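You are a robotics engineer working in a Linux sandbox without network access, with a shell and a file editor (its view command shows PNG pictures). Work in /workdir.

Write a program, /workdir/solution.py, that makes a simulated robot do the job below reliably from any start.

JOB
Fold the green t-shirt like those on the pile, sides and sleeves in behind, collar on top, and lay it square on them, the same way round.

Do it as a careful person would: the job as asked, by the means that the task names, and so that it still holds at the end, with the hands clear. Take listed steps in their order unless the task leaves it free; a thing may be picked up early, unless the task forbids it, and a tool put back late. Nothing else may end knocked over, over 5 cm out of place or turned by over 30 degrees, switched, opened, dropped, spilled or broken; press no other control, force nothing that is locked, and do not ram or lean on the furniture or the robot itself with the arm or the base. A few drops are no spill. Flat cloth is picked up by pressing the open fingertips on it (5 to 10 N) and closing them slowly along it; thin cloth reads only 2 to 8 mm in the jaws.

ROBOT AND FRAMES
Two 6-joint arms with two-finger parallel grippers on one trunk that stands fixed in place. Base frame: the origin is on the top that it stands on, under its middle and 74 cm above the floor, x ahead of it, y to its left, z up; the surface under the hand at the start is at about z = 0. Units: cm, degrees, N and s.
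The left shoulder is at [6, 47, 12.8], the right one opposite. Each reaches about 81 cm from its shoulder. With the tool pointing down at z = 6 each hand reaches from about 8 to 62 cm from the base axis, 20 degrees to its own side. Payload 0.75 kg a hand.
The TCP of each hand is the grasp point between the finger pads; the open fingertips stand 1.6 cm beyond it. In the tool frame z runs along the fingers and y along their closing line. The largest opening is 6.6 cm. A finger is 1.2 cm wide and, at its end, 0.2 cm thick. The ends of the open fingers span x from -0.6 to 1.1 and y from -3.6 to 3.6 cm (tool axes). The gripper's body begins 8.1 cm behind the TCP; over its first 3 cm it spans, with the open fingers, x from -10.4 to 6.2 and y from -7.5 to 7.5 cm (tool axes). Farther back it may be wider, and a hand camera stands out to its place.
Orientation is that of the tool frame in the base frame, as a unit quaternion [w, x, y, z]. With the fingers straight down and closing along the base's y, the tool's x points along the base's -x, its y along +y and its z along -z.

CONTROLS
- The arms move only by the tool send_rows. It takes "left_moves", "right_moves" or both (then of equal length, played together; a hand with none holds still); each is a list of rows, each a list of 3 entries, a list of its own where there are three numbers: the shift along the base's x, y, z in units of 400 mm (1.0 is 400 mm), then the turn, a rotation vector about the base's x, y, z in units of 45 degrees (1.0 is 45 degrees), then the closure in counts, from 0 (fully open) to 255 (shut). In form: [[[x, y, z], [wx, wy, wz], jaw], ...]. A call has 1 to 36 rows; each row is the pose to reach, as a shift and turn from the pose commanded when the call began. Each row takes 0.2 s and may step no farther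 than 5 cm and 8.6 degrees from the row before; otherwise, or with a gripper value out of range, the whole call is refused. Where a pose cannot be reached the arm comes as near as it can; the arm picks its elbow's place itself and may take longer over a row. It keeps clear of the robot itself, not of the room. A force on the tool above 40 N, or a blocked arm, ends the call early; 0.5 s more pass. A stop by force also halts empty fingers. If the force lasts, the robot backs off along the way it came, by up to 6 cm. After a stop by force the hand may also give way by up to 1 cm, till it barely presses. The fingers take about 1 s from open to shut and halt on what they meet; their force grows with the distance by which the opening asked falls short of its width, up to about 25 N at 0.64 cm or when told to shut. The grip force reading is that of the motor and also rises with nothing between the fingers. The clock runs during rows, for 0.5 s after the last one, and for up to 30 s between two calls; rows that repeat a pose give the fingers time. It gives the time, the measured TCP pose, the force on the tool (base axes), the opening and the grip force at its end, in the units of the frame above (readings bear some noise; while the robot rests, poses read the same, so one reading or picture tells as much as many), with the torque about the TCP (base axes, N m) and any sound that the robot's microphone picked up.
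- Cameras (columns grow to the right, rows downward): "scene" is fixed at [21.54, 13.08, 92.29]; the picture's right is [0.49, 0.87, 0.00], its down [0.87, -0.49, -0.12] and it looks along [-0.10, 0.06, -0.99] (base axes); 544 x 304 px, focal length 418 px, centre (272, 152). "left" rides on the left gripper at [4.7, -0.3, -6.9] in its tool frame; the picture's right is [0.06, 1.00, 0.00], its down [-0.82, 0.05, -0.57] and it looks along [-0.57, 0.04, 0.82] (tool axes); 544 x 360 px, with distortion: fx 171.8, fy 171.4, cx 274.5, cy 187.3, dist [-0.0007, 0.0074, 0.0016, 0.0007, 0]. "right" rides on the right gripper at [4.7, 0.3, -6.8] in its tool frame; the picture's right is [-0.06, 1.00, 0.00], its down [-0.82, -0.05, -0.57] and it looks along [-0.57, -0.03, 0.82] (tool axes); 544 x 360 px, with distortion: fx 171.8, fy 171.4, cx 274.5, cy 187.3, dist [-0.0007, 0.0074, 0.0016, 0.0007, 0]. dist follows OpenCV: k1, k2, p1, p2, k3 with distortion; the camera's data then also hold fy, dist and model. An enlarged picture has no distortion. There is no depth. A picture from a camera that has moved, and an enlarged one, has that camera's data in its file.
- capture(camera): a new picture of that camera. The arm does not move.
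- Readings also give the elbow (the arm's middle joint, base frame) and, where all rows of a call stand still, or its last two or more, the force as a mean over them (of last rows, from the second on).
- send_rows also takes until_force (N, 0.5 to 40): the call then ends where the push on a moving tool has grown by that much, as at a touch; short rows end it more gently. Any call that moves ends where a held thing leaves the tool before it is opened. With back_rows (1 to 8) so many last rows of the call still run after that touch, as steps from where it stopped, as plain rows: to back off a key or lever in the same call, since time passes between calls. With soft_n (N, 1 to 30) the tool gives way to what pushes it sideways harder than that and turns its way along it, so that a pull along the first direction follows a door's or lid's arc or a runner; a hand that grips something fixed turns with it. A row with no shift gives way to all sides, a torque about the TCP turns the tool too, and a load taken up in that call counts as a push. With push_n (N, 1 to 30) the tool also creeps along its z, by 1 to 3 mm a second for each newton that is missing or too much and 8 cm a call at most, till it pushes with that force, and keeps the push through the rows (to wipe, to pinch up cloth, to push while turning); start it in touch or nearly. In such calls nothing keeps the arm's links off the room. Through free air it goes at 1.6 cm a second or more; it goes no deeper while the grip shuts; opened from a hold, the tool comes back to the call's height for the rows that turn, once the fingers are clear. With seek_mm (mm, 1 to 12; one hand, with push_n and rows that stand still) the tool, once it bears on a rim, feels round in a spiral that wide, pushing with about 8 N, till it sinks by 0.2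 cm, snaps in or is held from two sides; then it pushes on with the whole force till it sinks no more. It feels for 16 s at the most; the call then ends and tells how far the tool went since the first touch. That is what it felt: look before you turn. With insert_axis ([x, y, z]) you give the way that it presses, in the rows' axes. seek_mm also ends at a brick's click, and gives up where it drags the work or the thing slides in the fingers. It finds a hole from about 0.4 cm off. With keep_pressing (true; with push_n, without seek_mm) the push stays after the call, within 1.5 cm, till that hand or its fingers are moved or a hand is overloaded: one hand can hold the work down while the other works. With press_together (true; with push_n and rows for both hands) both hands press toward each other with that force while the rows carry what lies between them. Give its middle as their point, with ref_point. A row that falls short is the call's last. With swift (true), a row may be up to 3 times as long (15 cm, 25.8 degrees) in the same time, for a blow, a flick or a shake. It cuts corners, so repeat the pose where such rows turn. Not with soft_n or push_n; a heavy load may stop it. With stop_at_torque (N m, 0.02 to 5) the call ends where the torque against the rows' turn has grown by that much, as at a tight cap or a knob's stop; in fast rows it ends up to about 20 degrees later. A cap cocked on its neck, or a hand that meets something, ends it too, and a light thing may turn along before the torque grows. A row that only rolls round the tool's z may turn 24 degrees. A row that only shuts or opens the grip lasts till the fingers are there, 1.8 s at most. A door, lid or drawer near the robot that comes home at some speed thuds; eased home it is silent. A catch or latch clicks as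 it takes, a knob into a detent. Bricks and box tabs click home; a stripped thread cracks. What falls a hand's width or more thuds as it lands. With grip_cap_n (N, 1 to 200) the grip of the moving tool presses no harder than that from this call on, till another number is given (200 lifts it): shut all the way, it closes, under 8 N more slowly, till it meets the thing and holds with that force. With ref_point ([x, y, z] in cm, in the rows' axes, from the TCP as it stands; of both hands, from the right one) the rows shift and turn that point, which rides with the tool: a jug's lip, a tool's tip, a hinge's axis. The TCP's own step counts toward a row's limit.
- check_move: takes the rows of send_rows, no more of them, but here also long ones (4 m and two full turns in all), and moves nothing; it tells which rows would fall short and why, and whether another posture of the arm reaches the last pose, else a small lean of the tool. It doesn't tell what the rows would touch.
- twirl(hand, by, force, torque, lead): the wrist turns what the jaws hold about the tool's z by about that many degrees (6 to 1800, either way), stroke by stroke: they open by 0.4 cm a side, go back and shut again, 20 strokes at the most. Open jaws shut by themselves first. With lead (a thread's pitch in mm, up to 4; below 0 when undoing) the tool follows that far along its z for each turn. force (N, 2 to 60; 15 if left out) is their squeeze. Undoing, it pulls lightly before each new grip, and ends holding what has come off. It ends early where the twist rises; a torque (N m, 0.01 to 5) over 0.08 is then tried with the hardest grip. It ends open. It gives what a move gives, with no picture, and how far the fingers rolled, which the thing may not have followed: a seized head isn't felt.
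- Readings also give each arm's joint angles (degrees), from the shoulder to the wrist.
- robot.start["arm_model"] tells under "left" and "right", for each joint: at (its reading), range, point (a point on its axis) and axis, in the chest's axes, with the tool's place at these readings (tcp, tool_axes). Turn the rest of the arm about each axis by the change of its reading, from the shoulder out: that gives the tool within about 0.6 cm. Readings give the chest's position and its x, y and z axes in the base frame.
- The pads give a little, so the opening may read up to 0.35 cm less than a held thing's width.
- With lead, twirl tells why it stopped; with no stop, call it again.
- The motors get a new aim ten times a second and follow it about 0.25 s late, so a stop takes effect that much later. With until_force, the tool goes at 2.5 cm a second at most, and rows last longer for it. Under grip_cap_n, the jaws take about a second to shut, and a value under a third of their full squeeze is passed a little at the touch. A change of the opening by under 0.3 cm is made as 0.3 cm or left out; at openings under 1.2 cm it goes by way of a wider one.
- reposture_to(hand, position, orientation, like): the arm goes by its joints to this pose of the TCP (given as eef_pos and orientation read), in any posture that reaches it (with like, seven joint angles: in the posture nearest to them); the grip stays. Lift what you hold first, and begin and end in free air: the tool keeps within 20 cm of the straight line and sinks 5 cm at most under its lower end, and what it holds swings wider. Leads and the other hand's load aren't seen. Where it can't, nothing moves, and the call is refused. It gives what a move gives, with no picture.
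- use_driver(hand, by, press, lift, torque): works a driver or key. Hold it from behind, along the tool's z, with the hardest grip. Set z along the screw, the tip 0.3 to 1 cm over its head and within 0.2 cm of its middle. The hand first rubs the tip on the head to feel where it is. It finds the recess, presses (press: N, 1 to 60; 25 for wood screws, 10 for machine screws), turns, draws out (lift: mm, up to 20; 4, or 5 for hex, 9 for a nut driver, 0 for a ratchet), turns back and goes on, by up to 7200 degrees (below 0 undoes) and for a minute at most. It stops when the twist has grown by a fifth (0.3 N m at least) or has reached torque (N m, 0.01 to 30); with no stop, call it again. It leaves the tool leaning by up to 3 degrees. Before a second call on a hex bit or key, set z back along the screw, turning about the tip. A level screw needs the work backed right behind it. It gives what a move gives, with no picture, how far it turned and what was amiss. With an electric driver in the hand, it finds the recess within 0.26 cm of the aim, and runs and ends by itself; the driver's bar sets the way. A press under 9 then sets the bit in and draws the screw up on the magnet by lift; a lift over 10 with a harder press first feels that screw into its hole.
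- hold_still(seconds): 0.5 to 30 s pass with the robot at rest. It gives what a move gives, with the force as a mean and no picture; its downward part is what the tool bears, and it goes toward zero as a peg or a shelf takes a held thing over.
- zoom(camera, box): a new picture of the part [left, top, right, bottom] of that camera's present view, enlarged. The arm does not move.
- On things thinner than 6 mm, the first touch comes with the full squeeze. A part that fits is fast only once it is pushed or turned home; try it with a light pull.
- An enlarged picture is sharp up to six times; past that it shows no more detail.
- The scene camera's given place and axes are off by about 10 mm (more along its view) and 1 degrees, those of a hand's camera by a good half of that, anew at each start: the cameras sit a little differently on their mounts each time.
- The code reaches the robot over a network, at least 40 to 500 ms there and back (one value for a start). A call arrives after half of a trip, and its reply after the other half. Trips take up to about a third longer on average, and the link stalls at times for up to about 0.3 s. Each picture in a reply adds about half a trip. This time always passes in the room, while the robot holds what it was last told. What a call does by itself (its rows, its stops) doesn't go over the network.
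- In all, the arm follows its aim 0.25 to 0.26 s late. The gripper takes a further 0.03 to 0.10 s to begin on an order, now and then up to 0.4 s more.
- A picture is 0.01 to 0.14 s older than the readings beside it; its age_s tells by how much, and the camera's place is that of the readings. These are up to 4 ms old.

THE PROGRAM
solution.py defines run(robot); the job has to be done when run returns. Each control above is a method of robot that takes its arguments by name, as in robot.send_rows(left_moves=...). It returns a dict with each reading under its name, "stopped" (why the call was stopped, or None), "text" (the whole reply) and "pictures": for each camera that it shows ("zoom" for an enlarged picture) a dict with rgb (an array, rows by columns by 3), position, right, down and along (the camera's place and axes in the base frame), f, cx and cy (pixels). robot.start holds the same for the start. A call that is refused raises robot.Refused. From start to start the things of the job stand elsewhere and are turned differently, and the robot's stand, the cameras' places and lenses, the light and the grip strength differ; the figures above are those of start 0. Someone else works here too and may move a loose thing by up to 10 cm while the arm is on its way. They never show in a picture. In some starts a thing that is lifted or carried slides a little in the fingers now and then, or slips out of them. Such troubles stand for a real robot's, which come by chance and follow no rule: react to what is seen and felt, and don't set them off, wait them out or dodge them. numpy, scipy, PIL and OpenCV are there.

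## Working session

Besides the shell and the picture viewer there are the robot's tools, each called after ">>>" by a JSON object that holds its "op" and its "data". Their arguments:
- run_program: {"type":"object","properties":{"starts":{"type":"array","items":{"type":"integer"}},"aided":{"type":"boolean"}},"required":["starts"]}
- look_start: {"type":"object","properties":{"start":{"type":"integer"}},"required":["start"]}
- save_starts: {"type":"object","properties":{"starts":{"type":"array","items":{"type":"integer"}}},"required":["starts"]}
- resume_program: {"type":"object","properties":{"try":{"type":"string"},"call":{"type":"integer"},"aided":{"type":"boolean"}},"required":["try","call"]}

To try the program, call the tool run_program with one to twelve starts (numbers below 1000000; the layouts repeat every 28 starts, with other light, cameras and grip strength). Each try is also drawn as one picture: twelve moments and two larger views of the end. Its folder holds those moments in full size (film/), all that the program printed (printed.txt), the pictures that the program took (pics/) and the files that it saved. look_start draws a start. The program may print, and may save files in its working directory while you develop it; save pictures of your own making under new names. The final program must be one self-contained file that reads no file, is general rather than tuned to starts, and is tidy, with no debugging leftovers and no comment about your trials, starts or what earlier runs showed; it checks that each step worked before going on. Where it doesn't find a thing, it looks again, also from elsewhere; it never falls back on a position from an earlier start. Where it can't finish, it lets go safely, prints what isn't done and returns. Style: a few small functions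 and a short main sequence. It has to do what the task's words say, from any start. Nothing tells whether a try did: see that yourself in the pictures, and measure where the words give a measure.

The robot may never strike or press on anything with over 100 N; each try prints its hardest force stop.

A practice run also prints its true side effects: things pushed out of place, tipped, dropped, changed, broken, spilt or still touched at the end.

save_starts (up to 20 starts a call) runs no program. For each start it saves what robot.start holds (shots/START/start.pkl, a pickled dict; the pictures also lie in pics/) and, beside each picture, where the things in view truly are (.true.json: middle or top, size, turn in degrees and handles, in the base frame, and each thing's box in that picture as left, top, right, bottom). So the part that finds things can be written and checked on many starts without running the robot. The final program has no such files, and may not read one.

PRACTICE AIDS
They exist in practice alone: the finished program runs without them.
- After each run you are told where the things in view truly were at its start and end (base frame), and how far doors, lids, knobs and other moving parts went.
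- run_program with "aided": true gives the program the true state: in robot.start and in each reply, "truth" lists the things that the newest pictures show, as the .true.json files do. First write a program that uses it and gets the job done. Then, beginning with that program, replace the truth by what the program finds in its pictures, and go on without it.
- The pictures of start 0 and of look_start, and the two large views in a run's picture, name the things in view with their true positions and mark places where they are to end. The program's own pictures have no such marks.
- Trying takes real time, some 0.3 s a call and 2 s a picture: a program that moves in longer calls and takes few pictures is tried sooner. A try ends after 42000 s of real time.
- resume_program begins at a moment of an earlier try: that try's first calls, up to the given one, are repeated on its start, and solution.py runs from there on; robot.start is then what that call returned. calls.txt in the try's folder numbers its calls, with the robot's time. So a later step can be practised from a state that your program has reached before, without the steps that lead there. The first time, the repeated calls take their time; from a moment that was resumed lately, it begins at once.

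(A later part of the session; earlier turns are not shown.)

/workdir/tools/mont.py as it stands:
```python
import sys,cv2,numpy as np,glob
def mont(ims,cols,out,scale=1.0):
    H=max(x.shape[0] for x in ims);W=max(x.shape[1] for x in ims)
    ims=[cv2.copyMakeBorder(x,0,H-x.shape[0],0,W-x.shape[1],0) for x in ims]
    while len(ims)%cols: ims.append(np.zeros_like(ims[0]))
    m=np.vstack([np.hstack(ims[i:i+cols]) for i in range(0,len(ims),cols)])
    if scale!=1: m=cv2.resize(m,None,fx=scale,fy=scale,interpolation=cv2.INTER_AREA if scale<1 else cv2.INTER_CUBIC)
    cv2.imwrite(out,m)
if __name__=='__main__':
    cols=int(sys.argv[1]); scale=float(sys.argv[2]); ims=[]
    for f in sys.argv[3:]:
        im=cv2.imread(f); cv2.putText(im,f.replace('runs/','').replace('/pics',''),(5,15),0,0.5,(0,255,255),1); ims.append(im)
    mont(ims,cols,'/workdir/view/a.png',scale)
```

>>> {"op": "run_program", "data": {"starts": [308,309,312,314,316,318,319,325,329,330,331,335]}}

```text
start 308: the program ran to its end; ended at 171 s after 115 calls; force stops 0; side effects: none; picture: runs/024_start308/film.png
truly, at the start (base frame, cm): green t-shirt middle [20.1, 0.1, 2.6], its own corners (two of the hem, then the upper outer ends) [[20.4, -5.9, 0.6], [16.9, -1.8, 0.2], [23.6, -0.1, 0.1], [6.3, 4.9, 0.7]], the middle of its top edge [17.9, 5.2, 0.2], 20% lying open; folded yellow t-shirt middle [13.8, -23.4, 3.1], turned -106.0 degrees; folded red t-shirt middle [14.5, -24.6, 1.0], turned -108.0 degrees
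truly, at the end (base frame, cm): green t-shirt middle [13.4, -21.7, 5.6], its own corners (two of the hem, then the upper outer ends) [[21.2, -22.5, 4.8], [21.2, -25.1, 4.6], [19.6, -20.9, 5.4], [16.4, -27.8, 5.5]], the middle of its top edge [27.8, -24.9, 4.4], 30% lying open; folded yellow t-shirt middle [13.8, -23.4, 3.1], turned -106.0 degrees; folded red t-shirt middle [14.5, -24.6, 1.0], turned -108.0 degrees
Laying the shirt out again: the hem does not lie flat
Not done: the shirt is on the pile, but not folded to its size

start 309: the program ran to its end; ended at 162 s after 90 calls; force stops 0; side effects: none; picture: runs/024_start309/film.png
truly, at the start (base frame, cm): green t-shirt middle [12.4, 19.2, 2.6], its own corners (two of the hem, then the upper outer ends) [[15.8, 14.4, 0.6], [10.7, 15.9, 0.2], [15.4, 20.9, 0.1], [-1.8, 15.9, 0.7]], the middle of its top edge [7.7, 22.3, 0.2], 20% lying open
truly, at the end (base frame, cm): green t-shirt middle [3.7, -24.0, 5.4], its own corners (two of the hem, then the upper outer ends) [[11.0, -16.7, 5.1], [9.7, -22.7, 6.3], [8.3, -18.2, 5.8], [10.4, -25.7, 6.0]], the middle of its top edge [16.4, -21.4, 4.3], 29% lying open; folded yellow t-shirt middle [6.1, -25.1, 3.1], turned -77.0 degrees; folded red t-shirt middle [7.4, -25.0, 1.0], turned -80.0 degrees
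The shirt lies on the pile, folded to 24.7 by 19.9 cm.

start 312: the program ran to its end; ended at 257 s after 95 calls; force stops 0; side effects: none; picture: runs/024_start312/film.png
truly, at the start (base frame, cm): green t-shirt middle [17.2, 16.9, 2.6], its own corners (two of the hem, then the upper outer ends) [[20.2, 11.7, 0.6], [15.2, 13.7, 0.2], [20.4, 18.3, 0.1], [2.8, 14.9, 0.7]], the middle of its top edge [12.9, 20.4, 0.2], 20% lying open; folded yellow t-shirt middle [14.2, -25.5, 3.1], turned -104.0 degrees; folded red t-shirt middle [15.0, -26.8, 1.0], turned -107.0 degrees
truly, at the end (base frame, cm): green t-shirt middle [38.9, 42.5, 1.6], its own corners (two of the hem, then the upper outer ends) [[44.0, 20.5, 1.5], [46.4, 20.6, 0.2], [31.5, 36.1, 0.7], [34.7, 55.7, 0.1]], the middle of its top edge [35.2, 57.7, 1.0], 34% lying open; folded yellow t-shirt middle [14.2, -25.5, 3.1], turned -104.0 degrees; folded red t-shirt middle [15.0, -26.8, 1.0], turned -107.0 degrees
Laying the shirt out again: the hem does not lie flat
Laying the shirt out again: the hem does not lie flat
Laying the shirt out again: the hem does not lie flat
Laying the shirt out again: the hem does not lie flat
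Laying the shirt out again: the hem does not lie flat
Beginning anew: the hem could not be picked up
Laying the shirt out again: the hem does not lie flat
Laying the shirt out again: the hem does not lie flat
Laying the shirt out again: the hem does not lie flat
Laying the shirt out again: the hem does not lie flat
Laying the shirt out again: the hem does not lie flat
Beginning anew: the hem could not be picked up
Not done: the sides of the shirt are not folded in

start 314: the program ran to its end; ended at 240 s after 147 calls; force stops 0; side effects: none; picture: runs/024_start314/film.png
truly, at the start (base frame, cm): green t-shirt middle [20.8, 15.9, 2.6], its own corners (two of the hem, then the upper outer ends) [[20.9, 10.0, 0.6], [17.5, 14.2, 0.2], [24.3, 15.6, 0.1], [7.2, 21.2, 0.7]], the middle of its top edge [18.7, 21.1, 0.2], 21% lying open; folded yellow t-shirt middle [16.4, -23.8, 3.1], turned -106.0 degrees; folded red t-shirt middle [17.2, -25.0, 1.0], turned -108.0 degrees
truly, at the end (base frame, cm): green t-shirt middle [15.8, -22.5, 5.3], its own corners (two of the hem, then the upper outer ends) [[23.0, -23.6, 4.6], [21.4, -28.5, 4.5], [22.3, -21.8, 5.4], [18.3, -27.8, 5.0]], the middle of its top edge [30.6, -26.0, 3.3], 33% lying open; folded yellow t-shirt middle [16.4, -23.8, 3.1], turned -106.0 degrees; folded red t-shirt middle [17.2, -25.0, 1.0], turned -108.0 degrees
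Laying the shirt out again: the hem does not lie flat
Not done: the shirt is on the pile, but not folded to its size

start 316: the program ran to its end; ended at 180 s after 105 calls; force stops 0; side effects: none; picture: runs/024_start316/film.png
truly, at the start (base frame, cm): green t-shirt middle [23.6, 18.2, 2.6], its own corners (two of the hem, then the upper outer ends) [[24.8, 12.4, 0.6], [20.7, 15.8, 0.2], [27.0, 18.6, 0.1], [9.2, 20.8, 0.7]], the middle of its top edge [20.5, 22.9, 0.2], 20% lying open; folded yellow t-shirt middle [20.5, -24.1, 3.1], turned -93.0 degrees; folded red t-shirt middle [21.4, -25.3, 1.0], turned -96.0 degrees
truly, at the end (base frame, cm): green t-shirt middle [19.4, -24.5, 5.4], its own corners (two of the hem, then the upper outer ends) [[30.1, -20.4, 5.1], [28.4, -27.5, 5.8], [23.6, -20.5, 5.5], [23.8, -30.2, 5.9]], the middle of its top edge [32.0, -25.6, 4.3], 28% lying open; folded yellow t-shirt middle [20.5, -24.1, 3.1], turned -93.0 degrees; folded red t-shirt middle [21.4, -25.3, 1.0], turned -96.0 degrees
The shirt lies on the pile, folded to 23.9 by 20.5 cm.

start 318: the program ran to its end; ended at 182 s after 105 calls; force stops 0; side effects: none; picture: runs/024_start318/film.png
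truly, at the start (base frame, cm): green t-shirt middle [22.9, 14.1, 2.6], its own corners (two of the hem, then the upper outer ends) [[25.9, 8.9, 0.6], [20.9, 10.9, 0.2], [26.1, 15.5, 0.1], [8.5, 12.0, 0.7]], the middle of its top edge [18.6, 17.6, 0.2], 20% lying open
truly, at the end (base frame, cm): green t-shirt middle [21.2, -10.2, 5.4], its own corners (two of the hem, then the upper outer ends) [[31.2, -8.7, 5.5], [31.1, -12.4, 5.8], [25.4, -7.4, 5.6], [27.0, -15.9, 6.0]], the middle of its top edge [33.4, -11.0, 4.5], 28% lying open; folded yellow t-shirt middle [21.8, -10.0, 3.1], turned -93.0 degrees; folded red t-shirt middle [22.6, -11.1, 1.0], turned -96.0 degrees
The shirt lies on the pile, folded to 24.1 by 20.8 cm.

start 319: the program ran to its end; ended at 206 s after 104 calls; force stops 0; side effects: none; picture: runs/024_start319/film.png
truly, at the start (base frame, cm): green t-shirt middle [18.7, 7.8, 2.6], its own corners (two of the hem, then the upper outer ends) [[19.4, 1.9, 0.6], [15.6, 5.7, 0.2], [22.2, 7.9, 0.1], [4.6, 11.7, 0.7]], the middle of its top edge [16.1, 12.7, 0.2], 20% lying open; folded yellow t-shirt middle [24.3, -25.6, 3.1], turned -74.0 degrees; folded red t-shirt middle [25.7, -25.4, 1.0], turned -77.0 degrees
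truly, at the end (base frame, cm): green t-shirt middle [22.2, -25.9, 5.6], its own corners (two of the hem, then the upper outer ends) [[32.3, -20.2, 4.9], [25.2, -24.4, 5.3], [29.8, -23.9, 4.6], [26.6, -28.8, 4.8]], the middle of its top edge [34.0, -21.1, 4.3], 29% lying open; folded yellow t-shirt middle [24.3, -25.6, 3.1], turned -74.0 degrees; folded red t-shirt middle [25.7, -25.4, 1.0], turned -77.0 degrees
The shirt lies on the pile, folded to 24.2 by 21.9 cm.

start 325: the program ran to its end; ended at 152 s after 89 calls; force stops 0; side effects: none; picture: runs/024_start325/film.png
truly, at the start (base frame, cm): green t-shirt middle [19.2, 15.3, 2.6], its own corners (two of the hem, then the upper outer ends) [[21.7, 9.9, 0.6], [16.9, 12.3, 0.2], [22.5, 16.4, 0.1], [4.6, 14.6, 0.7]], the middle of its top edge [15.2, 19.2, 0.2], 20% lying open; folded yellow t-shirt middle [18.6, -25.5, 3.1], turned -95.0 degrees; folded red t-shirt middle [19.5, -26.8, 1.0], turned -97.0 degrees
truly, at the end (base frame, cm): green t-shirt middle [17.2, -23.6, 5.5], its own corners (two of the hem, then the upper outer ends) [[28.5, -21.0, 4.7], [21.8, -22.0, 5.5], [24.0, -24.5, 5.5], [20.1, -29.3, 4.5]], the middle of its top edge [29.4, -22.3, 4.3], 28% lying open; folded yellow t-shirt middle [18.6, -25.5, 3.1], turned -95.0 degrees; folded red t-shirt middle [19.5, -26.8, 1.0], turned -97.0 degrees
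The shirt lies on the pile, folded to 23.2 by 21.7 cm.

start 329: the program ran to its end; ended at 164 s after 91 calls; force stops 0; side effects: none; picture: runs/024_start329/film.png
truly, at the start (base frame, cm): green t-shirt middle [20.8, 18.2, 2.6], its own corners (two of the hem, then the upper outer ends) [[22.2, 12.4, 0.6], [18.0, 15.7, 0.2], [24.2, 18.6, 0.1], [6.3, 20.1, 0.7]], the middle of its top edge [17.5, 22.7, 0.2], 20% lying open; folded yellow t-shirt middle [22.9, -23.0, 3.1], turned -103.0 degrees; folded red t-shirt middle [23.6, -24.3, 1.0], turned -106.0 degrees
truly, at the end (base frame, cm): green t-shirt middle [22.0, -22.0, 5.5], its own corners (two of the hem, then the upper outer ends) [[32.5, -19.0, 5.3], [28.1, -25.5, 5.9], [28.2, -19.4, 5.5], [27.2, -27.0, 6.3]], the middle of its top edge [34.5, -24.7, 4.3], 28% lying open; folded yellow t-shirt middle [22.9, -23.0, 3.1], turned -103.0 degrees; folded red t-shirt middle [23.6, -24.3, 1.0], turned -106.0 degrees
The shirt lies on the pile, folded to 24.6 by 20.0 cm.

start 330: the program ran to its end; ended at 217 s after 121 calls; force stops 0; side effects: none; picture: runs/024_start330/film.png
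truly, at the start (base frame, cm): green t-shirt middle [17.1, 15.3, 2.6], its own corners (two of the hem, then the upper outer ends) [[19.0, 9.6, 0.6], [14.5, 12.6, 0.2], [20.5, 16.1, 0.1], [2.5, 16.2, 0.7]], the middle of its top edge [13.6, 19.6, 0.2], 21% lying open; folded yellow t-shirt middle [4.8, -24.3, 3.1], turned -90.0 degrees; folded red t-shirt middle [5.8, -25.1, 1.0], turned -92.0 degrees
truly, at the end (base frame, cm): green t-shirt middle [4.4, -23.7, 5.4], its own corners (two of the hem, then the upper outer ends) [[11.2, -19.3, 5.1], [11.3, -28.1, 5.9], [9.4, -16.8, 5.9], [10.7, -28.2, 6.0]], the middle of its top edge [17.8, -26.6, 3.1], 29% lying open
The shirt lies on the pile, folded to 25.3 by 20.5 cm.

start 331: the program ran to its end; ended at 163 s after 88 calls; force stops 0; side effects: none; picture: runs/024_start331/film.png
truly, at the start (base frame, cm): green t-shirt middle [20.2, 9.8, 2.6], its own corners (two of the hem, then the upper outer ends) [[22.7, 4.4, 0.6], [17.9, 6.8, 0.2], [23.5, 10.9, 0.1], [5.6, 9.0, 0.7]], the middle of its top edge [16.1, 13.6, 0.2], 20% lying open; folded yellow t-shirt middle [21.0, -22.3, 3.1], turned -62.0 degrees; folded red t-shirt middle [22.3, -22.5, 1.0], turned -65.0 degrees
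truly, at the end (base frame, cm): green t-shirt middle [20.6, -23.0, 5.2], its own corners (two of the hem, then the upper outer ends) [[23.2, -11.9, 4.9], [28.7, -18.8, 5.1], [22.6, -15.9, 5.2], [27.5, -22.6, 5.4]], the middle of its top edge [34.3, -20.1, 3.4], 31% lying open; folded yellow t-shirt middle [21.0, -22.3, 3.1], turned -62.0 degrees; folded red t-shirt middle [22.3, -22.5, 1.0], turned -65.0 degrees
The shirt lies on the pile, folded to 25.7 by 21.9 cm.

start 335: the program ran to its end; ended at 166 s after 87 calls; force stops 0; side effects: none; picture: runs/024_start335/film.png
truly, at the start (base frame, cm): green t-shirt middle [12.5, 18.4, 2.6], its own corners (two of the hem, then the upper outer ends) [[12.4, 12.4, 0.6], [9.2, 16.7, 0.2], [16.0, 18.0, 0.1], [-0.9, 24.2, 0.7]], the middle of its top edge [10.6, 23.6, 0.2], 20% lying open; folded yellow t-shirt middle [22.2, -13.9, 3.1], turned -70.0 degrees; folded red t-shirt middle [23.5, -13.8, 1.0], turned -72.0 degrees
truly, at the end (base frame, cm): green t-shirt middle [21.2, -14.9, 5.3], its own corners (two of the hem, then the upper outer ends) [[28.0, -7.9, 5.2], [33.0, -18.4, 4.8], [25.7, -8.4, 5.6], [26.6, -16.2, 4.6]], the middle of its top edge [33.7, -10.2, 4.3], 30% lying open; folded yellow t-shirt middle [22.2, -13.9, 3.1], turned -70.0 degrees; folded red t-shirt middle [23.5, -13.8, 1.0], turned -72.0 degrees
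The shirt lies on the pile, folded to 25.3 by 20.9 cm.
```

```bash
cd /workdir; python3 dev/t_final.py view/e24.png 024 308,309,314,316,318,319,325,329,330,331,335; python3 - <<'EOF'
import glob,cv2,json,numpy as np,sys
sys.path.insert(0,'/workdir/tools')
from mont import mont
ims=[]
for f in sorted(glob.glob('/workdir/runs/024_start312/pics/*_scene.png')):
    im=cv2.imread(f); im=np.clip(im*(200/np.percentile(im,90)),0,255).astype(np.uint8); cv2.putText(im,f[-13:-4],(4,16),0,.5,(0,0,255),1); ims.append(im)
mont(ims,3,'/workdir/view/x.png')
EOF
```

```text
308 L 0 pile 23.4x21.3 shirt 26.3x22.1 turn   2 out 0.7 | beyond edges: front  2.5 back -0.0  shoulders L  0.9 R -0.5  rear L  1.1 R  0.2
309 L 1 pile 23.4x20.8 shirt 24.8x19.9 turn   4 out 1.2 | beyond edges: front -0.5 back  1.7  shoulders L  2.4 R -1.7  rear L  0.8 R -1.8
314 L 6 pile 23.9x21.2 shirt 27.2x22.5 turn   2 out 1.0 | beyond edges: front  2.3 back  0.5  shoulders L  1.7 R -0.4  rear L  1.1 R  0.2
316 L 8 pile 23.5x20.9 shirt 24.0x20.6 turn  -2 out 0.5 | beyond edges: front -0.0 back  0.3  shoulders L -0.2 R  0.5  rear L -0.6 R -0.4
318 L10 pile 23.7x20.8 shirt 24.2x21.0 turn   4 out 0.8 | beyond edges: front  0.5 back -0.2  shoulders L -0.2 R  1.5  rear L -2.1 R  1.2
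319 L11 pile 23.6x21.3 shirt 24.5x22.0 turn   1 out 1.2 | beyond edges: front -0.2 back  0.7  shoulders L  0.5 R  1.2  rear L -0.7 R  0.7
325 L17 pile 23.4x20.5 shirt 23.3x21.8 turn   2 out 0.5 | beyond edges: front -0.6 back  0.1  shoulders L  2.0 R -0.5  rear L  1.1 R -0.2
329 L21 pile 23.1x20.2 shirt 24.7x20.2 turn   4 out 1.0 | beyond edges: front  0.3 back  0.8  shoulders L  1.7 R -0.8  rear L  0.3 R -0.5
330 L22 pile 23.1x20.7 shirt 25.4x20.6 turn  -3 out 0.8 | beyond edges: front  1.1 back  0.7  shoulders L  0.3 R -0.1  rear L  0.0 R -1.5
331 L23 pile 23.9x20.9 shirt 25.8x22.0 turn  -2 out 1.9 | beyond edges: front  0.8 back  0.7  shoulders L  0.9 R  1.3  rear L -0.2 R  0.1
335 L27 pile 23.4x20.7 shirt 25.4x21.0 turn   0 out 0.9 | beyond edges: front  0.6 back  1.1  shoulders L  0.2 R  1.4  rear L -0.9 R  0.2
```

View /workdir/view/e24.png

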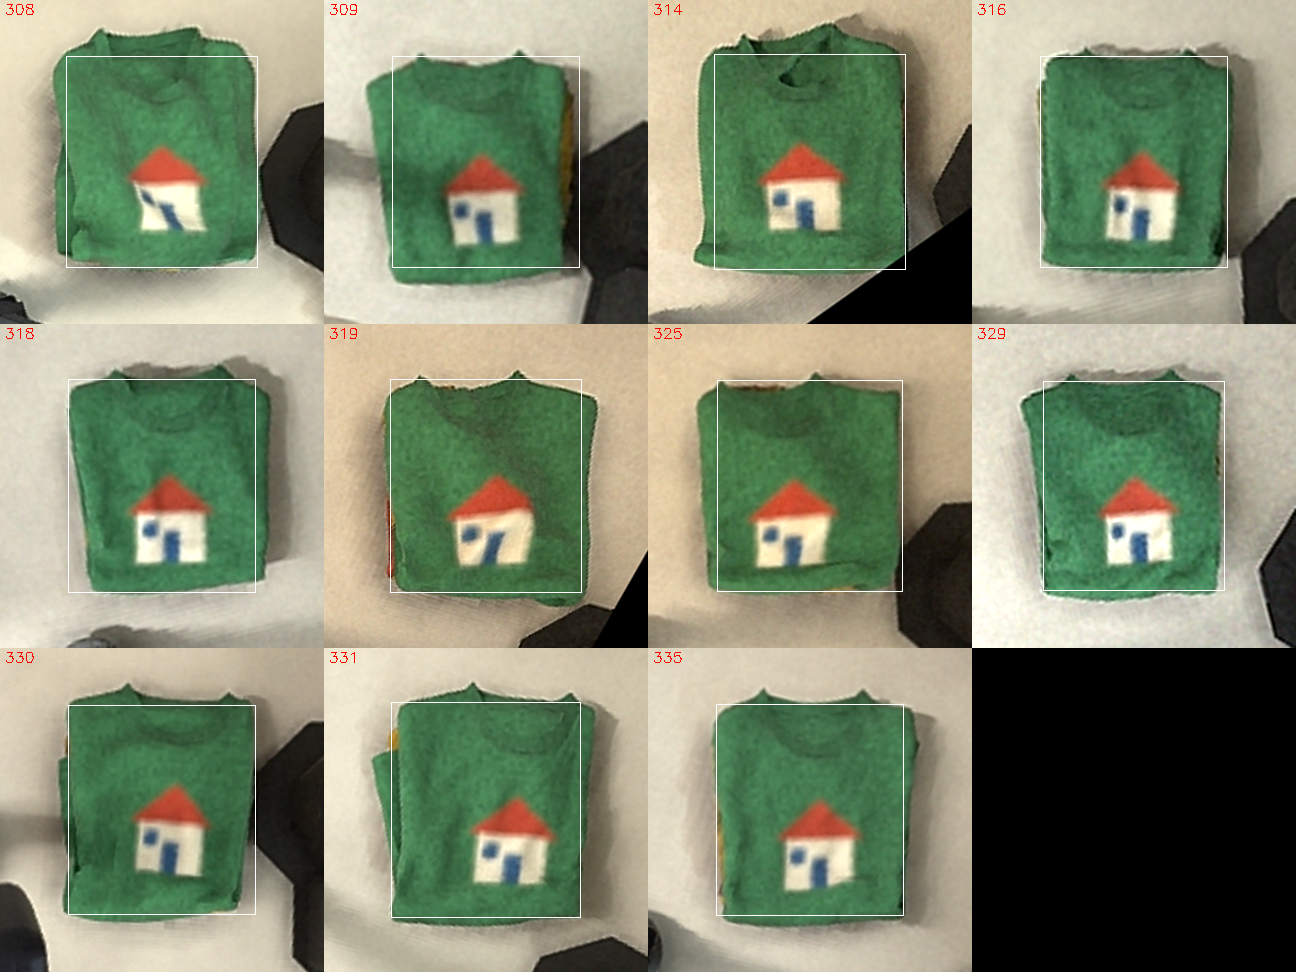

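View /workdir/view/x.png

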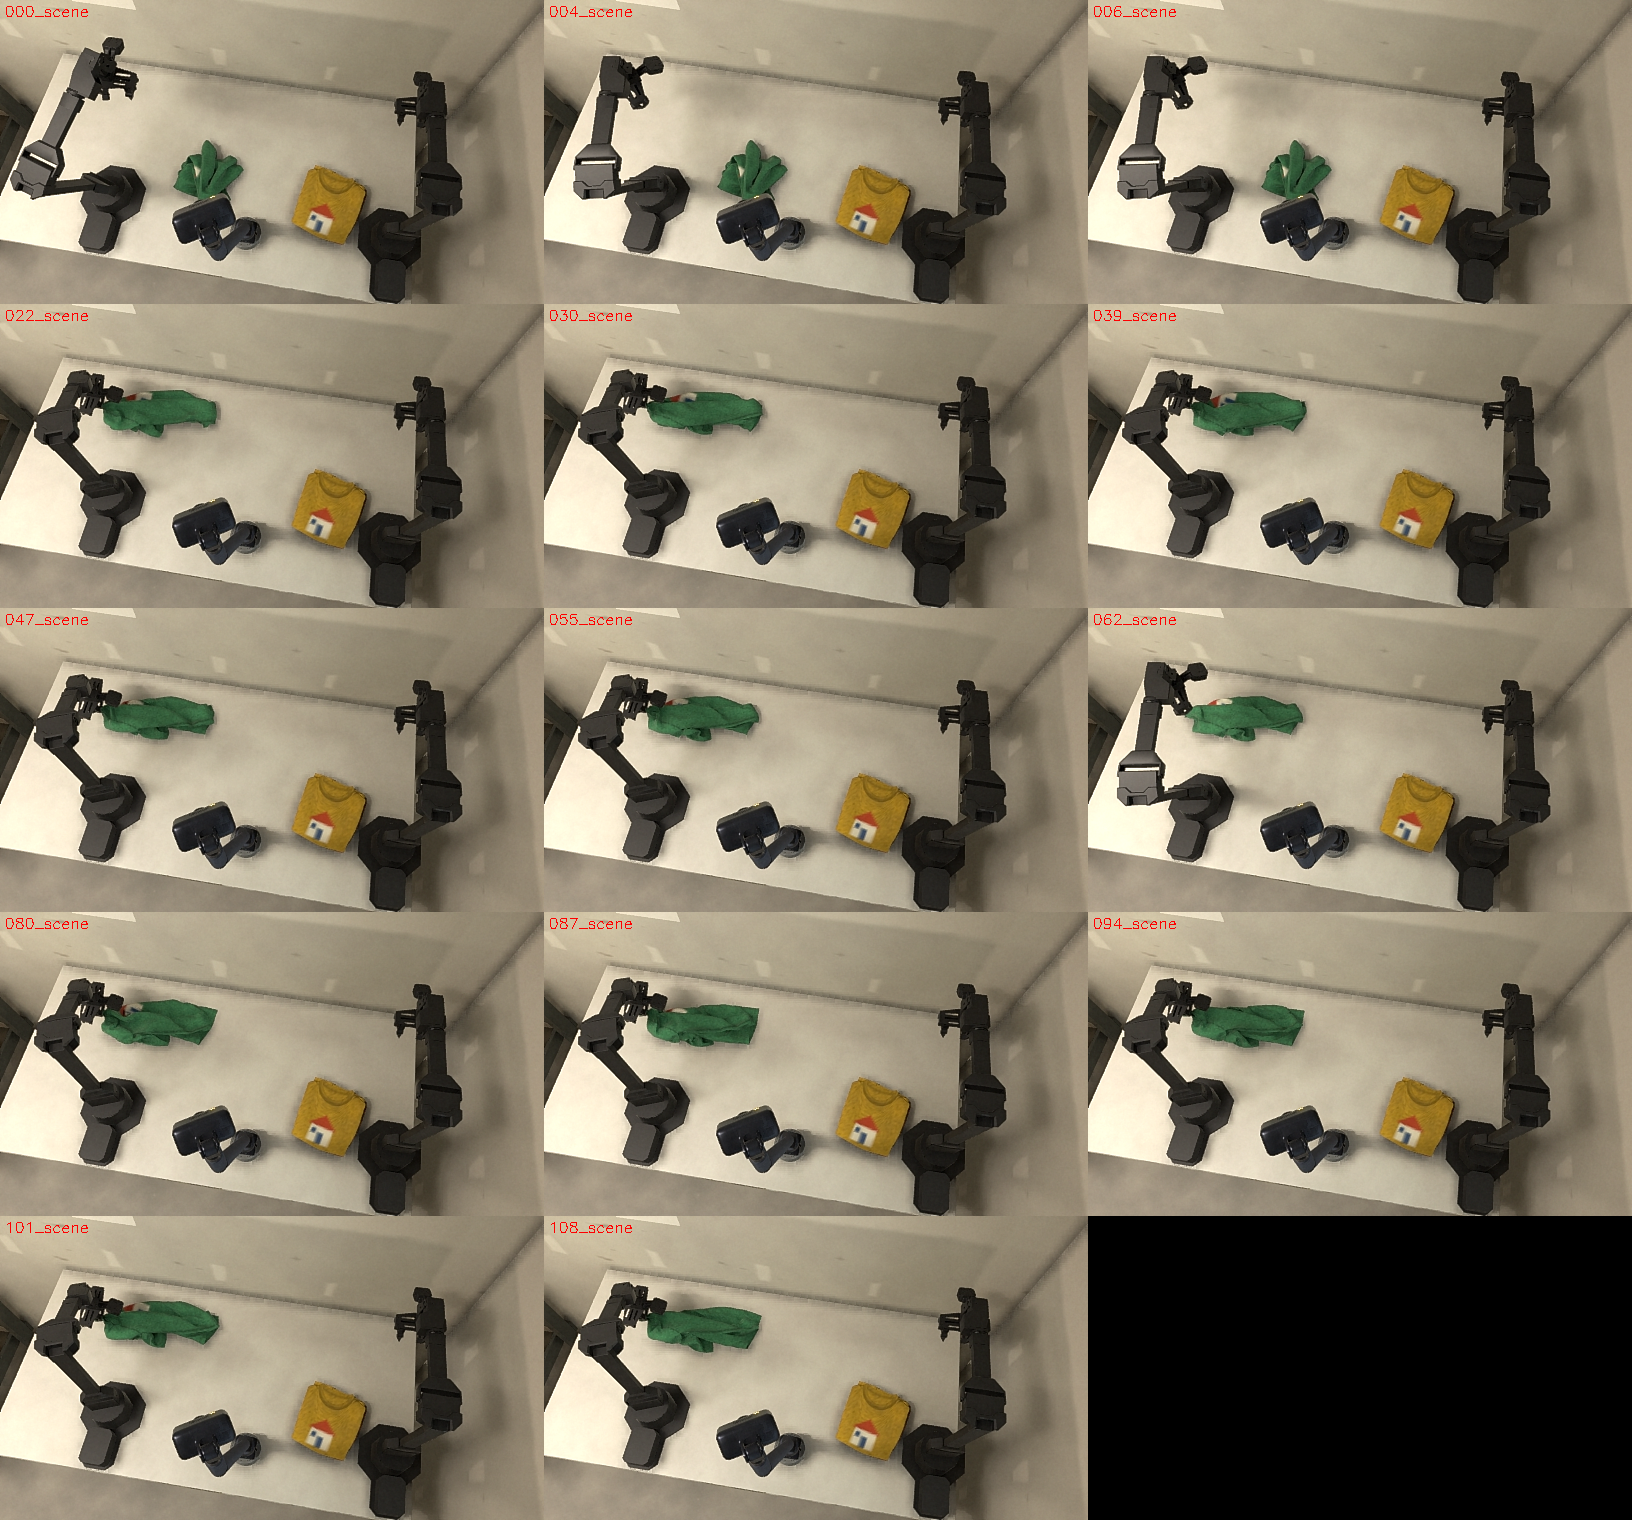

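```bash
cd /workdir; ls; cat src/a_head.py src/b_vision.py
```

```text
__pycache__
build.sh
dev
pics
runs
shots
solution.py
src
src_012
src_015
src_016
src_017
src_018
src_019
src_020
src_021
src_022
src_023
src_024
start0
tools
view
"""Fold the heaped green t-shirt like those on the pile and lay it square on them.

The shirt is hung by a sleeve, spread front up between that sleeve and the opposite hem,
hung by one side and laid in an S so that both sides end up behind, and then taken by its
middle and drawn onto the pile, which rolls the hem half under.
"""
import re
from collections import namedtuple
from contextlib import suppress

import cv2
import numpy as np
from scipy.ndimage import map_coordinates
from scipy.optimize import least_squares
from scipy.spatial.transform import Rotation

# the robot and its room (cm, degrees)
HANDS = ('left', 'right')
SHOULDER = {'left': np.array([6, 47, 12.8]), 'right': np.array([6, -47, 12.8])}
UPPER_ARM, FOREARM, HAND_LENGTH, TCP_TO_TIPS = 30.59, 30.0, 21.57, 1.6
ARM_SAG, SHOULDER_LAG = 4.7e-4, 0.017       # droop for the reach squared, and for the reach
DOWN = Rotation.from_matrix(np.diag([-1., 1, -1]))
FINGERTIP = np.array([0.72, 0.12, 0])       # corner of a shut fingertip that its camera sees
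FULL_OPENING = 6.6
HAND_BALLS = np.array([[0, -2, -6.5, 2.2], [0, 2, -6.5, 2.2], [0, -5, -11, 2.8], [0, 5, -11, 2.8], [0, 0, -11, 3],
                       [-8, 0, -11.6, 3], [-4, 0, -12, 2.2], [4.7, 0, -8.8, 2], [0, 0, -16, 3.4]])
ARM_RADII = np.array([3.8, 3.2, 3.2, 3.2, 3.2, 3.5, 4.5])     # from the wrist to the elbow
WALL_X, WALL_Y, POST_RADIUS, MARGIN = 56.5, -62.5, 1.5, 2.2
BASE_RADIUS, BASE_TOP, SHOULDER_RADIUS, SHOULDER_TOP = 9.5, 6.8, 4.8, 11
PARK = {'left': np.array([30, 52, 22, -50, 0, 0.]), 'right': np.array([40, -47, 18, 0, 0, 0.])}

# top views of the table
CELL = 0.25
ORIGIN = np.array([-18., -56.])
GRID = ORIGIN + CELL * np.dstack(np.mgrid[:320, :500])

# the shirt and its folds
PILE_TOP, FRICTION = 4.1, 0.6
SHIRT_LENGTH, PRINT_AT, FOLD_AT = 46.7, 16.85, 24.5     # from the collar to the hem, the print and the cross fold
NARROW, WIDE = 4.4, 5.5                     # openings that gather one ply of the shirt, and two
HEM_FLAP, SHOULDER_FLAP = 8.2, 5.2          # how far the side fold is from the hem's corner and from the neck
DIAGONAL, SIDE = 47.0, 43.2                 # spans of the hands, from the hem to the sleeve and to the shoulder
WIDTH = {'left': 22.7, 'right': 19.8}       # cloth between the side folds, at the shoulders and the hem
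SLEEVE_SPREAD = (14, 32)                    # where the sleeve is let go
STRIP_BEARING, STRIP_X, STRIP_Y = 6, 10.5, 4            # how and where the strip is laid down
ROUNDS = 2                                  # attempts at the strip

# the way onto the pile
INSET, SLACK = 2.3, 0.5                     # the strip is held so far from its edges, and so loosely
HANG = SHIRT_LENGTH - FOLD_AT - WIDE / 2    # from the fingertips to the hem
LOW, RIDE, DROP = 13.0, 11.5, 2.8           # their height over the table, over the pile, and where they let go
PEEL_X, LEFT_REACH = (43, 48.5), 77.5       # how far out the held strip goes
CURL, CRAB = 4.5, 18                        # the hands go so far back over the hem, and slide so much backward
FOLD_BACK = 10.3                            # they end this far behind the pile's middle
LEAD_ASIDE, LEAD_TURN, LEAD_SHARE = 0.35, 3.3, 0.05     # and so much to the left, as the shirt trails to the right

Oblong = namedtuple('Oblong', 'middle up length width sticks_out')


class Failed(Exception):
    """A step did not work."""


class Hidden(Failed):
    """A picture does not show what is wanted."""


# ---------------------------------------------------------------- geometry

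def unit(v):
    return np.asarray(v, float) / np.linalg.norm(v)


def heading(angle):
    return np.array([np.cos(np.radians(angle)), np.sin(np.radians(angle))])


def bearing(v):
    return np.degrees(np.arctan2(v[1], v[0]))


def wrap(angle, period=360):
    return (angle + period / 2) % period - period / 2


def left_of(v):
    return np.array([-v[1], v[0]])


def turned(v, angle):
    return np.cos(np.radians(angle)) * v + np.sin(np.radians(angle)) * v[..., ::-1] * [-1, 1]


def pose(xy, z, yaw, lean=0, towards=0):
    """The fingertips' x, y, z, the turn about the vertical, and the lean of the fingers towards x and y."""
    return np.r_[xy[:2], z, yaw, lean * heading(towards)]


def rotation(p):
    p = np.asarray(p, float)
    lean = np.stack([p[..., 5], -p[..., 4], 0 * p[..., 3]], -1)
    return (Rotation.from_rotvec(lean, degrees=True)
            * Rotation.from_rotvec(p[..., 3:4] * [0, 0, 1], degrees=True) * DOWN)


def read_pose(reply, hand, near_yaw=0):
    turn = Rotation.from_quat(np.roll(reply[hand + '_orientation'], -1))
    fingers = turn.apply([0, 0, 1])
    tips = reply[hand + '_eef_pos'] + TCP_TO_TIPS * fingers
    p = pose(tips, tips[2], 0, np.degrees(np.arccos(np.clip(-fingers[2], -1, 1))), bearing(fingers))
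    p[3] = near_yaw + wrap(bearing((rotation(p).inv() * turn).apply([1, 0, 0])) * -1 - near_yaw)
    return p


def shifted(p, xy=(0, 0), z=0):
    return p + np.r_[xy, z, 0, 0, 0]


def posture(hand, p):
    """The tool's axes, the wrist's place and distance from the shoulder, and the angle at which the upper arm rises."""
    turn = rotation(p).as_matrix()
    wrist = p[:3] - SHOULDER[hand] - HAND_LENGTH * turn[:, 2]
    span = np.linalg.norm(wrist)
    corner = (UPPER_ARM ** 2 + span ** 2 - FOREARM ** 2) / (2 * UPPER_ARM * span)
    return turn, wrist, span, np.arcsin(wrist[2] / span) + np.arccos(min(corner, 1))


def arm_shape(hand, p):
    """Balls (x, y, z, radius) that cover a hand and its forearm, and how far the joints are past their limits."""
    turn, wrist, span, rise = posture(hand, p)
    elbow = UPPER_ARM * np.r_[np.cos(rise) * unit(wrist[:2]), np.sin(rise)]
    bend = np.degrees(np.arccos(np.clip(unit(wrist - elbow) @ turn[:, 2], -1, 1)))
    forearm = SHOULDER[hand] + np.linspace(wrist, elbow, len(ARM_RADII))
    centres = np.vstack([p[:3] + HAND_BALLS[:, :3] @ turn.T, forearm])
    return (np.column_stack([centres, np.r_[HAND_BALLS[:, 3], ARM_RADII]]),
            [span - 59, 13 - np.hypot(*wrist[:2]), (bend - 121) / 4, (13 - np.degrees(rise)) / 4])


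def strain(poses):
    """By how many cm these poses are out of reach or too near the table, walls, robot or each other."""
    faults, arms = [], []
    for hand, p in poses.items():
        balls, limits = arm_shape(hand, p)
        x, y, z, radius = balls.T
        out = np.linalg.norm(balls[:, :2] - SHOULDER[hand][:2], axis=1)
        gaps = np.array([np.hypot(x, y) - POST_RADIUS, np.hypot(out, np.maximum(z - SHOULDER_TOP, 0)) - SHOULDER_RADIUS,
                         np.hypot(np.maximum(out - BASE_RADIUS, 0), np.maximum(z - BASE_TOP, 0))])
        faults += [limits, x + radius - WALL_X, WALL_Y + radius - y, np.clip(1.4 * p[2], p[2], 7.5) + radius - z,
                   MARGIN + radius - gaps.min(0)]
        arms.append(balls)
    if len(arms) == 2:
        one, other = arms[0][:, None], arms[1]
        faults.append((one[..., 3] + other[:, 3] + MARGIN - np.linalg.norm((one - other)[..., :3], axis=2)).ravel())
    return np.maximum(np.concatenate(faults), 0)


def cleared(wanted, others=(), change=None):
    """The wanted poses, turned and leant just enough to be free of strain, and that change of their angles."""
    def changed(angles):
        return {h: wanted[h] + np.r_[0, 0, 0, a] for h, a in zip(wanted, angles.reshape(-1, 3))}

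    def cost(angles):
        return np.r_[angles / give, 4 * strain(dict(others, **changed(angles)))]

    give = np.tile([18, 30, 30], len(wanted))
    start = 0 * give if change is None else change      # a full turn is added, as the solver's steps are relative
    fit = least_squares(lambda a: cost(a - 360), start + 360, method='lm', x_scale=give, xtol=2e-4, ftol=1e-4)
    return changed(fit.x - 360), fit.x - 360


# ---------------------------------------------------------------- pictures

def colour_masks(rgb):
    """The shirt, the pile, the print's red roof and the dark robot, with the table taken as white."""
    colours = cv2.GaussianBlur(rgb, (3, 3), 0).astype(np.float32) + 6
    palest = colours.min(2)
    white = np.median(colours[palest >= np.percentile(palest[::4, ::4], 92)], 0)
    r, g, b = cv2.split(colours / white)
    shirt, pile = (g > 1.17 * r) & (g > 1.05 * b), (r > 1.5 * b) & (r > g)
    light = np.maximum(r, g)
    return dict(shirt=shirt, pile=pile, roof=(r > 1.7 * g) & (r > 1.7 * b), light=light,
                dark=(light < 0.4) & ~shirt & ~pile)


def project(picture, points):
    d = points - picture['position']
    depth = np.maximum(d @ picture['along'], 1e-3)
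    return (picture['cx'] + picture['f'] * (d @ picture['right']) / depth,
            picture['cy'] + picture.get('fy', picture['f']) * (d @ picture['down']) / depth)


def rays(picture, u, v):
    return (np.outer((u - picture['cx']) / picture['f'], picture['right']) + picture['along']
            + np.outer((v - picture['cy']) / picture.get('fy', picture['f']), picture['down']))


def fingertips(opening):
    return np.array([FINGERTIP * [1, s, 1] + [0, s * opening / 2, 0] for s in (-1, 1)])


def mount_error(picture, at, opening):
    """How far a hand's camera sits from its given place (tool axes), by where the fingertips show."""
    turn, tips = rotation(at), fingertips(opening)
    u, v = project(picture, at[:3] + turn.apply(tips))
    top, found = int(v.mean()) - 30, []
    grey, cloth = picture['light'], picture['shirt']
    for side, left in ((1, int(u.mean()) - 110), (-1, int(u.mean()) + 5)):
        box = np.s_[top:top + 85, left:left + 105]
        low, high = np.percentile(grey[box], [5, 85])
        dark = (grey[box] < low + 0.4 * (high - low)) & ~cloth[box]
        count, labels = cv2.connectedComponents(
            cv2.morphologyEx(dark.astype(np.uint8), cv2.MORPH_OPEN, np.ones((3, 3))))
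        if count < 2:
            return None
        rows, columns = np.nonzero(labels == np.bincount(labels[-12:].ravel(), minlength=count)[1:].argmax() + 1)
        outermost = side * columns - 1.2 * rows
        corner = outermost > outermost.max() - 1
        found.append([columns[corner].mean() + left, rows[corner].mean() + top])
    sight = turn.inv().apply(rays(picture, *np.transpose(found)))
    across = np.eye(3) - np.einsum('ni,nj->nij', sight, sight) / (sight ** 2).sum(1)[:, None, None]
    error = (np.linalg.solve(across.sum(0), np.einsum('nij,nj->i', across, tips))
             - turn.inv().apply(picture['position'] - at[:3]))
    return error if np.linalg.norm(error) < 2.4 else None


def hidden_by_robot(picture):
    """Pixels that show the dark robot, or lie where the camera's own fingers are."""
    width = 21 if 'tips' in picture else 5
    hidden = cv2.morphologyEx(picture['dark'].astype(np.uint8), cv2.MORPH_OPEN, np.ones((width, width)))
    if 'tips' in picture:
        u, v = project(picture, picture['tips'])
        rows, columns = np.indices(hidden.shape)
        below, aside = rows - v.mean(), abs(columns - u.mean()) - abs(u[1] - u[0]) / 2
        hidden |= (below > 0.1 * aside - 5) & (aside > 0.25 * below - 4)
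    return cv2.dilate(hidden, np.ones((5, 5))) > 0


def sample(layer, points):
    return map_coordinates(layer.astype(float), ((points - ORIGIN) / CELL).T, order=1, mode='nearest')


def clearance(mask):
    """The distance of each cell from the nearest one outside the mask."""
    return cv2.distanceTransform(mask.astype(np.uint8), cv2.DIST_L2, 5) * CELL


def largest_patch(mask, convex=False):
    """The largest patch of a mask, with its holes filled."""
    contours, _ = cv2.findContours(mask.astype(np.uint8), cv2.RETR_EXTERNAL, cv2.CHAIN_APPROX_NONE)
    largest = [cv2.convexHull(c) if convex else c for c in sorted(contours, key=cv2.contourArea)[-1:]]
    return cv2.drawContours(np.zeros(mask.shape, np.uint8), largest, -1, 1, -1) > 0


class View:
    """A top view of the shirt or the pile, with the parts that the camera could not see."""

    def __init__(self, picture, thing='shirt', z=0.5, offsets=None):
        self.picture, self.thing, self.z = picture, thing, z
        self.pixels = project(picture, np.dstack([GRID, np.full(GRID.shape[:2], z)]))
        self.hidden = self.layer(hidden_by_robot(picture), outside=1)
        self.coloured = self.layer(picture[thing])
        self.patch = largest_patch(self.coloured | self.layer(picture['roof']) & (clearance(~self.coloured) < 3),
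                                   convex=thing == 'pile')
        holes = (self.patch & ~self.coloured & (clearance(self.patch) > 1)).astype(np.uint8)
        self.plain = self.patch & ~largest_patch(cv2.morphologyEx(holes, cv2.MORPH_OPEN, np.ones((5, 5))))
        self.offsets = [] if offsets is None else offsets

    def layer(self, mask, outside=0):
        u, v = (np.clip(c, -9, 1e4).astype(np.float32) for c in self.pixels)
        return cv2.remap(mask.astype(np.float32), u, v, cv2.INTER_LINEAR, borderValue=outside) > 0.5

    def outline(self):
        """Evenly spaced points round the cloth, anticlockwise."""
        if self.patch.sum() * CELL ** 2 < 60:
            raise Hidden(f'the {self.thing} is not in view')
        contours, _ = cv2.findContours(self.patch.astype(np.uint8), cv2.RETR_EXTERNAL, cv2.CHAIN_APPROX_NONE)
        points = ORIGIN + CELL * contours[0][:, 0, ::-1]
        points = sum(np.roll(points, k, 0) for k in range(-2, 3)) / 5
        way = np.r_[0, np.cumsum(np.linalg.norm(np.diff(points, axis=0), axis=1))]
        return np.column_stack([np.interp(np.arange(0, way[-1], CELL), way, c) for c in points.T])

    def shows(self, points):
        """Which of these points lie clear of everything hidden."""
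        return sample(clearance(~self.hidden), points) > 0.8

    def require(self, points, share=0.9):
        if self.shows(points).sum() <= share * len(points):
            raise Hidden(f'the {self.thing} is partly hidden')

    def expected_offset(self, hand, xy):
        """What to take from a place in this view to get the hand's reading there."""
        weights = [(1 if h == hand else 0.3) / (np.sum((at - xy) ** 2) + 100) for h, at, _ in self.offsets]
        return np.average([o for _, _, o in self.offsets], 0, weights) if weights else np.zeros(2)


def rough_offset(view, close, centre, expected, search):
    """The shift, up to search cm from the expected one, that lays a close view best on a wider one."""
    reach, half = int(search / CELL), int(14 / CELL)
    wide = np.where(view.hidden, 0, np.where(view.plain, 1, -1))
    near = np.where(close.hidden, 0, np.where(close.coloured, 1, -1)) * np.exp(-((GRID - centre) ** 2).sum(2) / 98)

    def cut(layer, middle, size):
        i, j = np.round((middle - ORIGIN) / CELL).astype(int) + 2 * size
        return np.pad(layer, 2 * size)[i - size:i + size, j - size:j + size].astype(np.float32)

    near = cut(near, centre, half)
    score = cv2.matchTemplate(cut(wide, centre + expected, half + reach), near, cv2.TM_CCORR) / max(abs(near).sum(), 1)
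    shifts = CELL * (np.dstack(np.indices(score.shape)) - reach)
    best = np.unravel_index(np.argmax(score - 0.25 * (shifts ** 2).sum(2) / search ** 2), score.shape)
    return expected + shifts[best]


def register(view, picture, expected, search):
    """The place of a hand's fingertips in a view less their read place."""
    pivot = picture['tips'].mean(0)
    close = View(picture, view.thing, view.z)
    start = np.r_[rough_offset(view, close, pivot[:2], expected, search), 0, 0, 0, 0]
    cloth = cv2.medianBlur(picture[view.thing].astype(np.uint8), 5)
    v, u = np.nonzero((cv2.morphologyEx(cloth, cv2.MORPH_GRADIENT, np.ones((3, 3))) > 0) & ~hidden_by_robot(picture))
    sight = rays(picture, u[::5], v[::5])
    distance = cv2.GaussianBlur(clearance(~view.plain) - clearance(view.plain) + CELL * (view.plain - 0.5), (0, 0), 1)

    def spots(error):
        turn = Rotation.from_rotvec(error[3:], degrees=True)
        camera, turned = pivot + error[:3] + turn.apply(picture['position'] - pivot), turn.apply(sight)
        return camera[:2] + turned[:, :2] * (view.z - camera[2]) / np.minimum(turned[:, 2:], -1e-3)

    def misfit(error):
        off = sample(distance, spots(error)) / (0.35 + 0.005 * spread ** 2)
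        return np.r_[0.5 * off / np.sqrt(1 + off ** 2), (error - start) / [1, 1, 0.4, 2.5, 2.5, 1.5]]

    spread = np.linalg.norm(spots(start) - start[:2] - pivot[:2], axis=1)
    used = (spread < 20) & (sample(clearance(~view.hidden), spots(start)) > 1) & (sample(distance, spots(start)) > -2.5)
    if used.sum() < 20:
        return start[:2]
    sight, spread = sight[used], spread[used]
    fit = least_squares(misfit, start, x_scale=[1, 1, 1, 4, 4, 4], max_nfev=20)
    register.last = fit.x, spots(fit.x), start[:2] #DBG
    return fit.x[:2]
```

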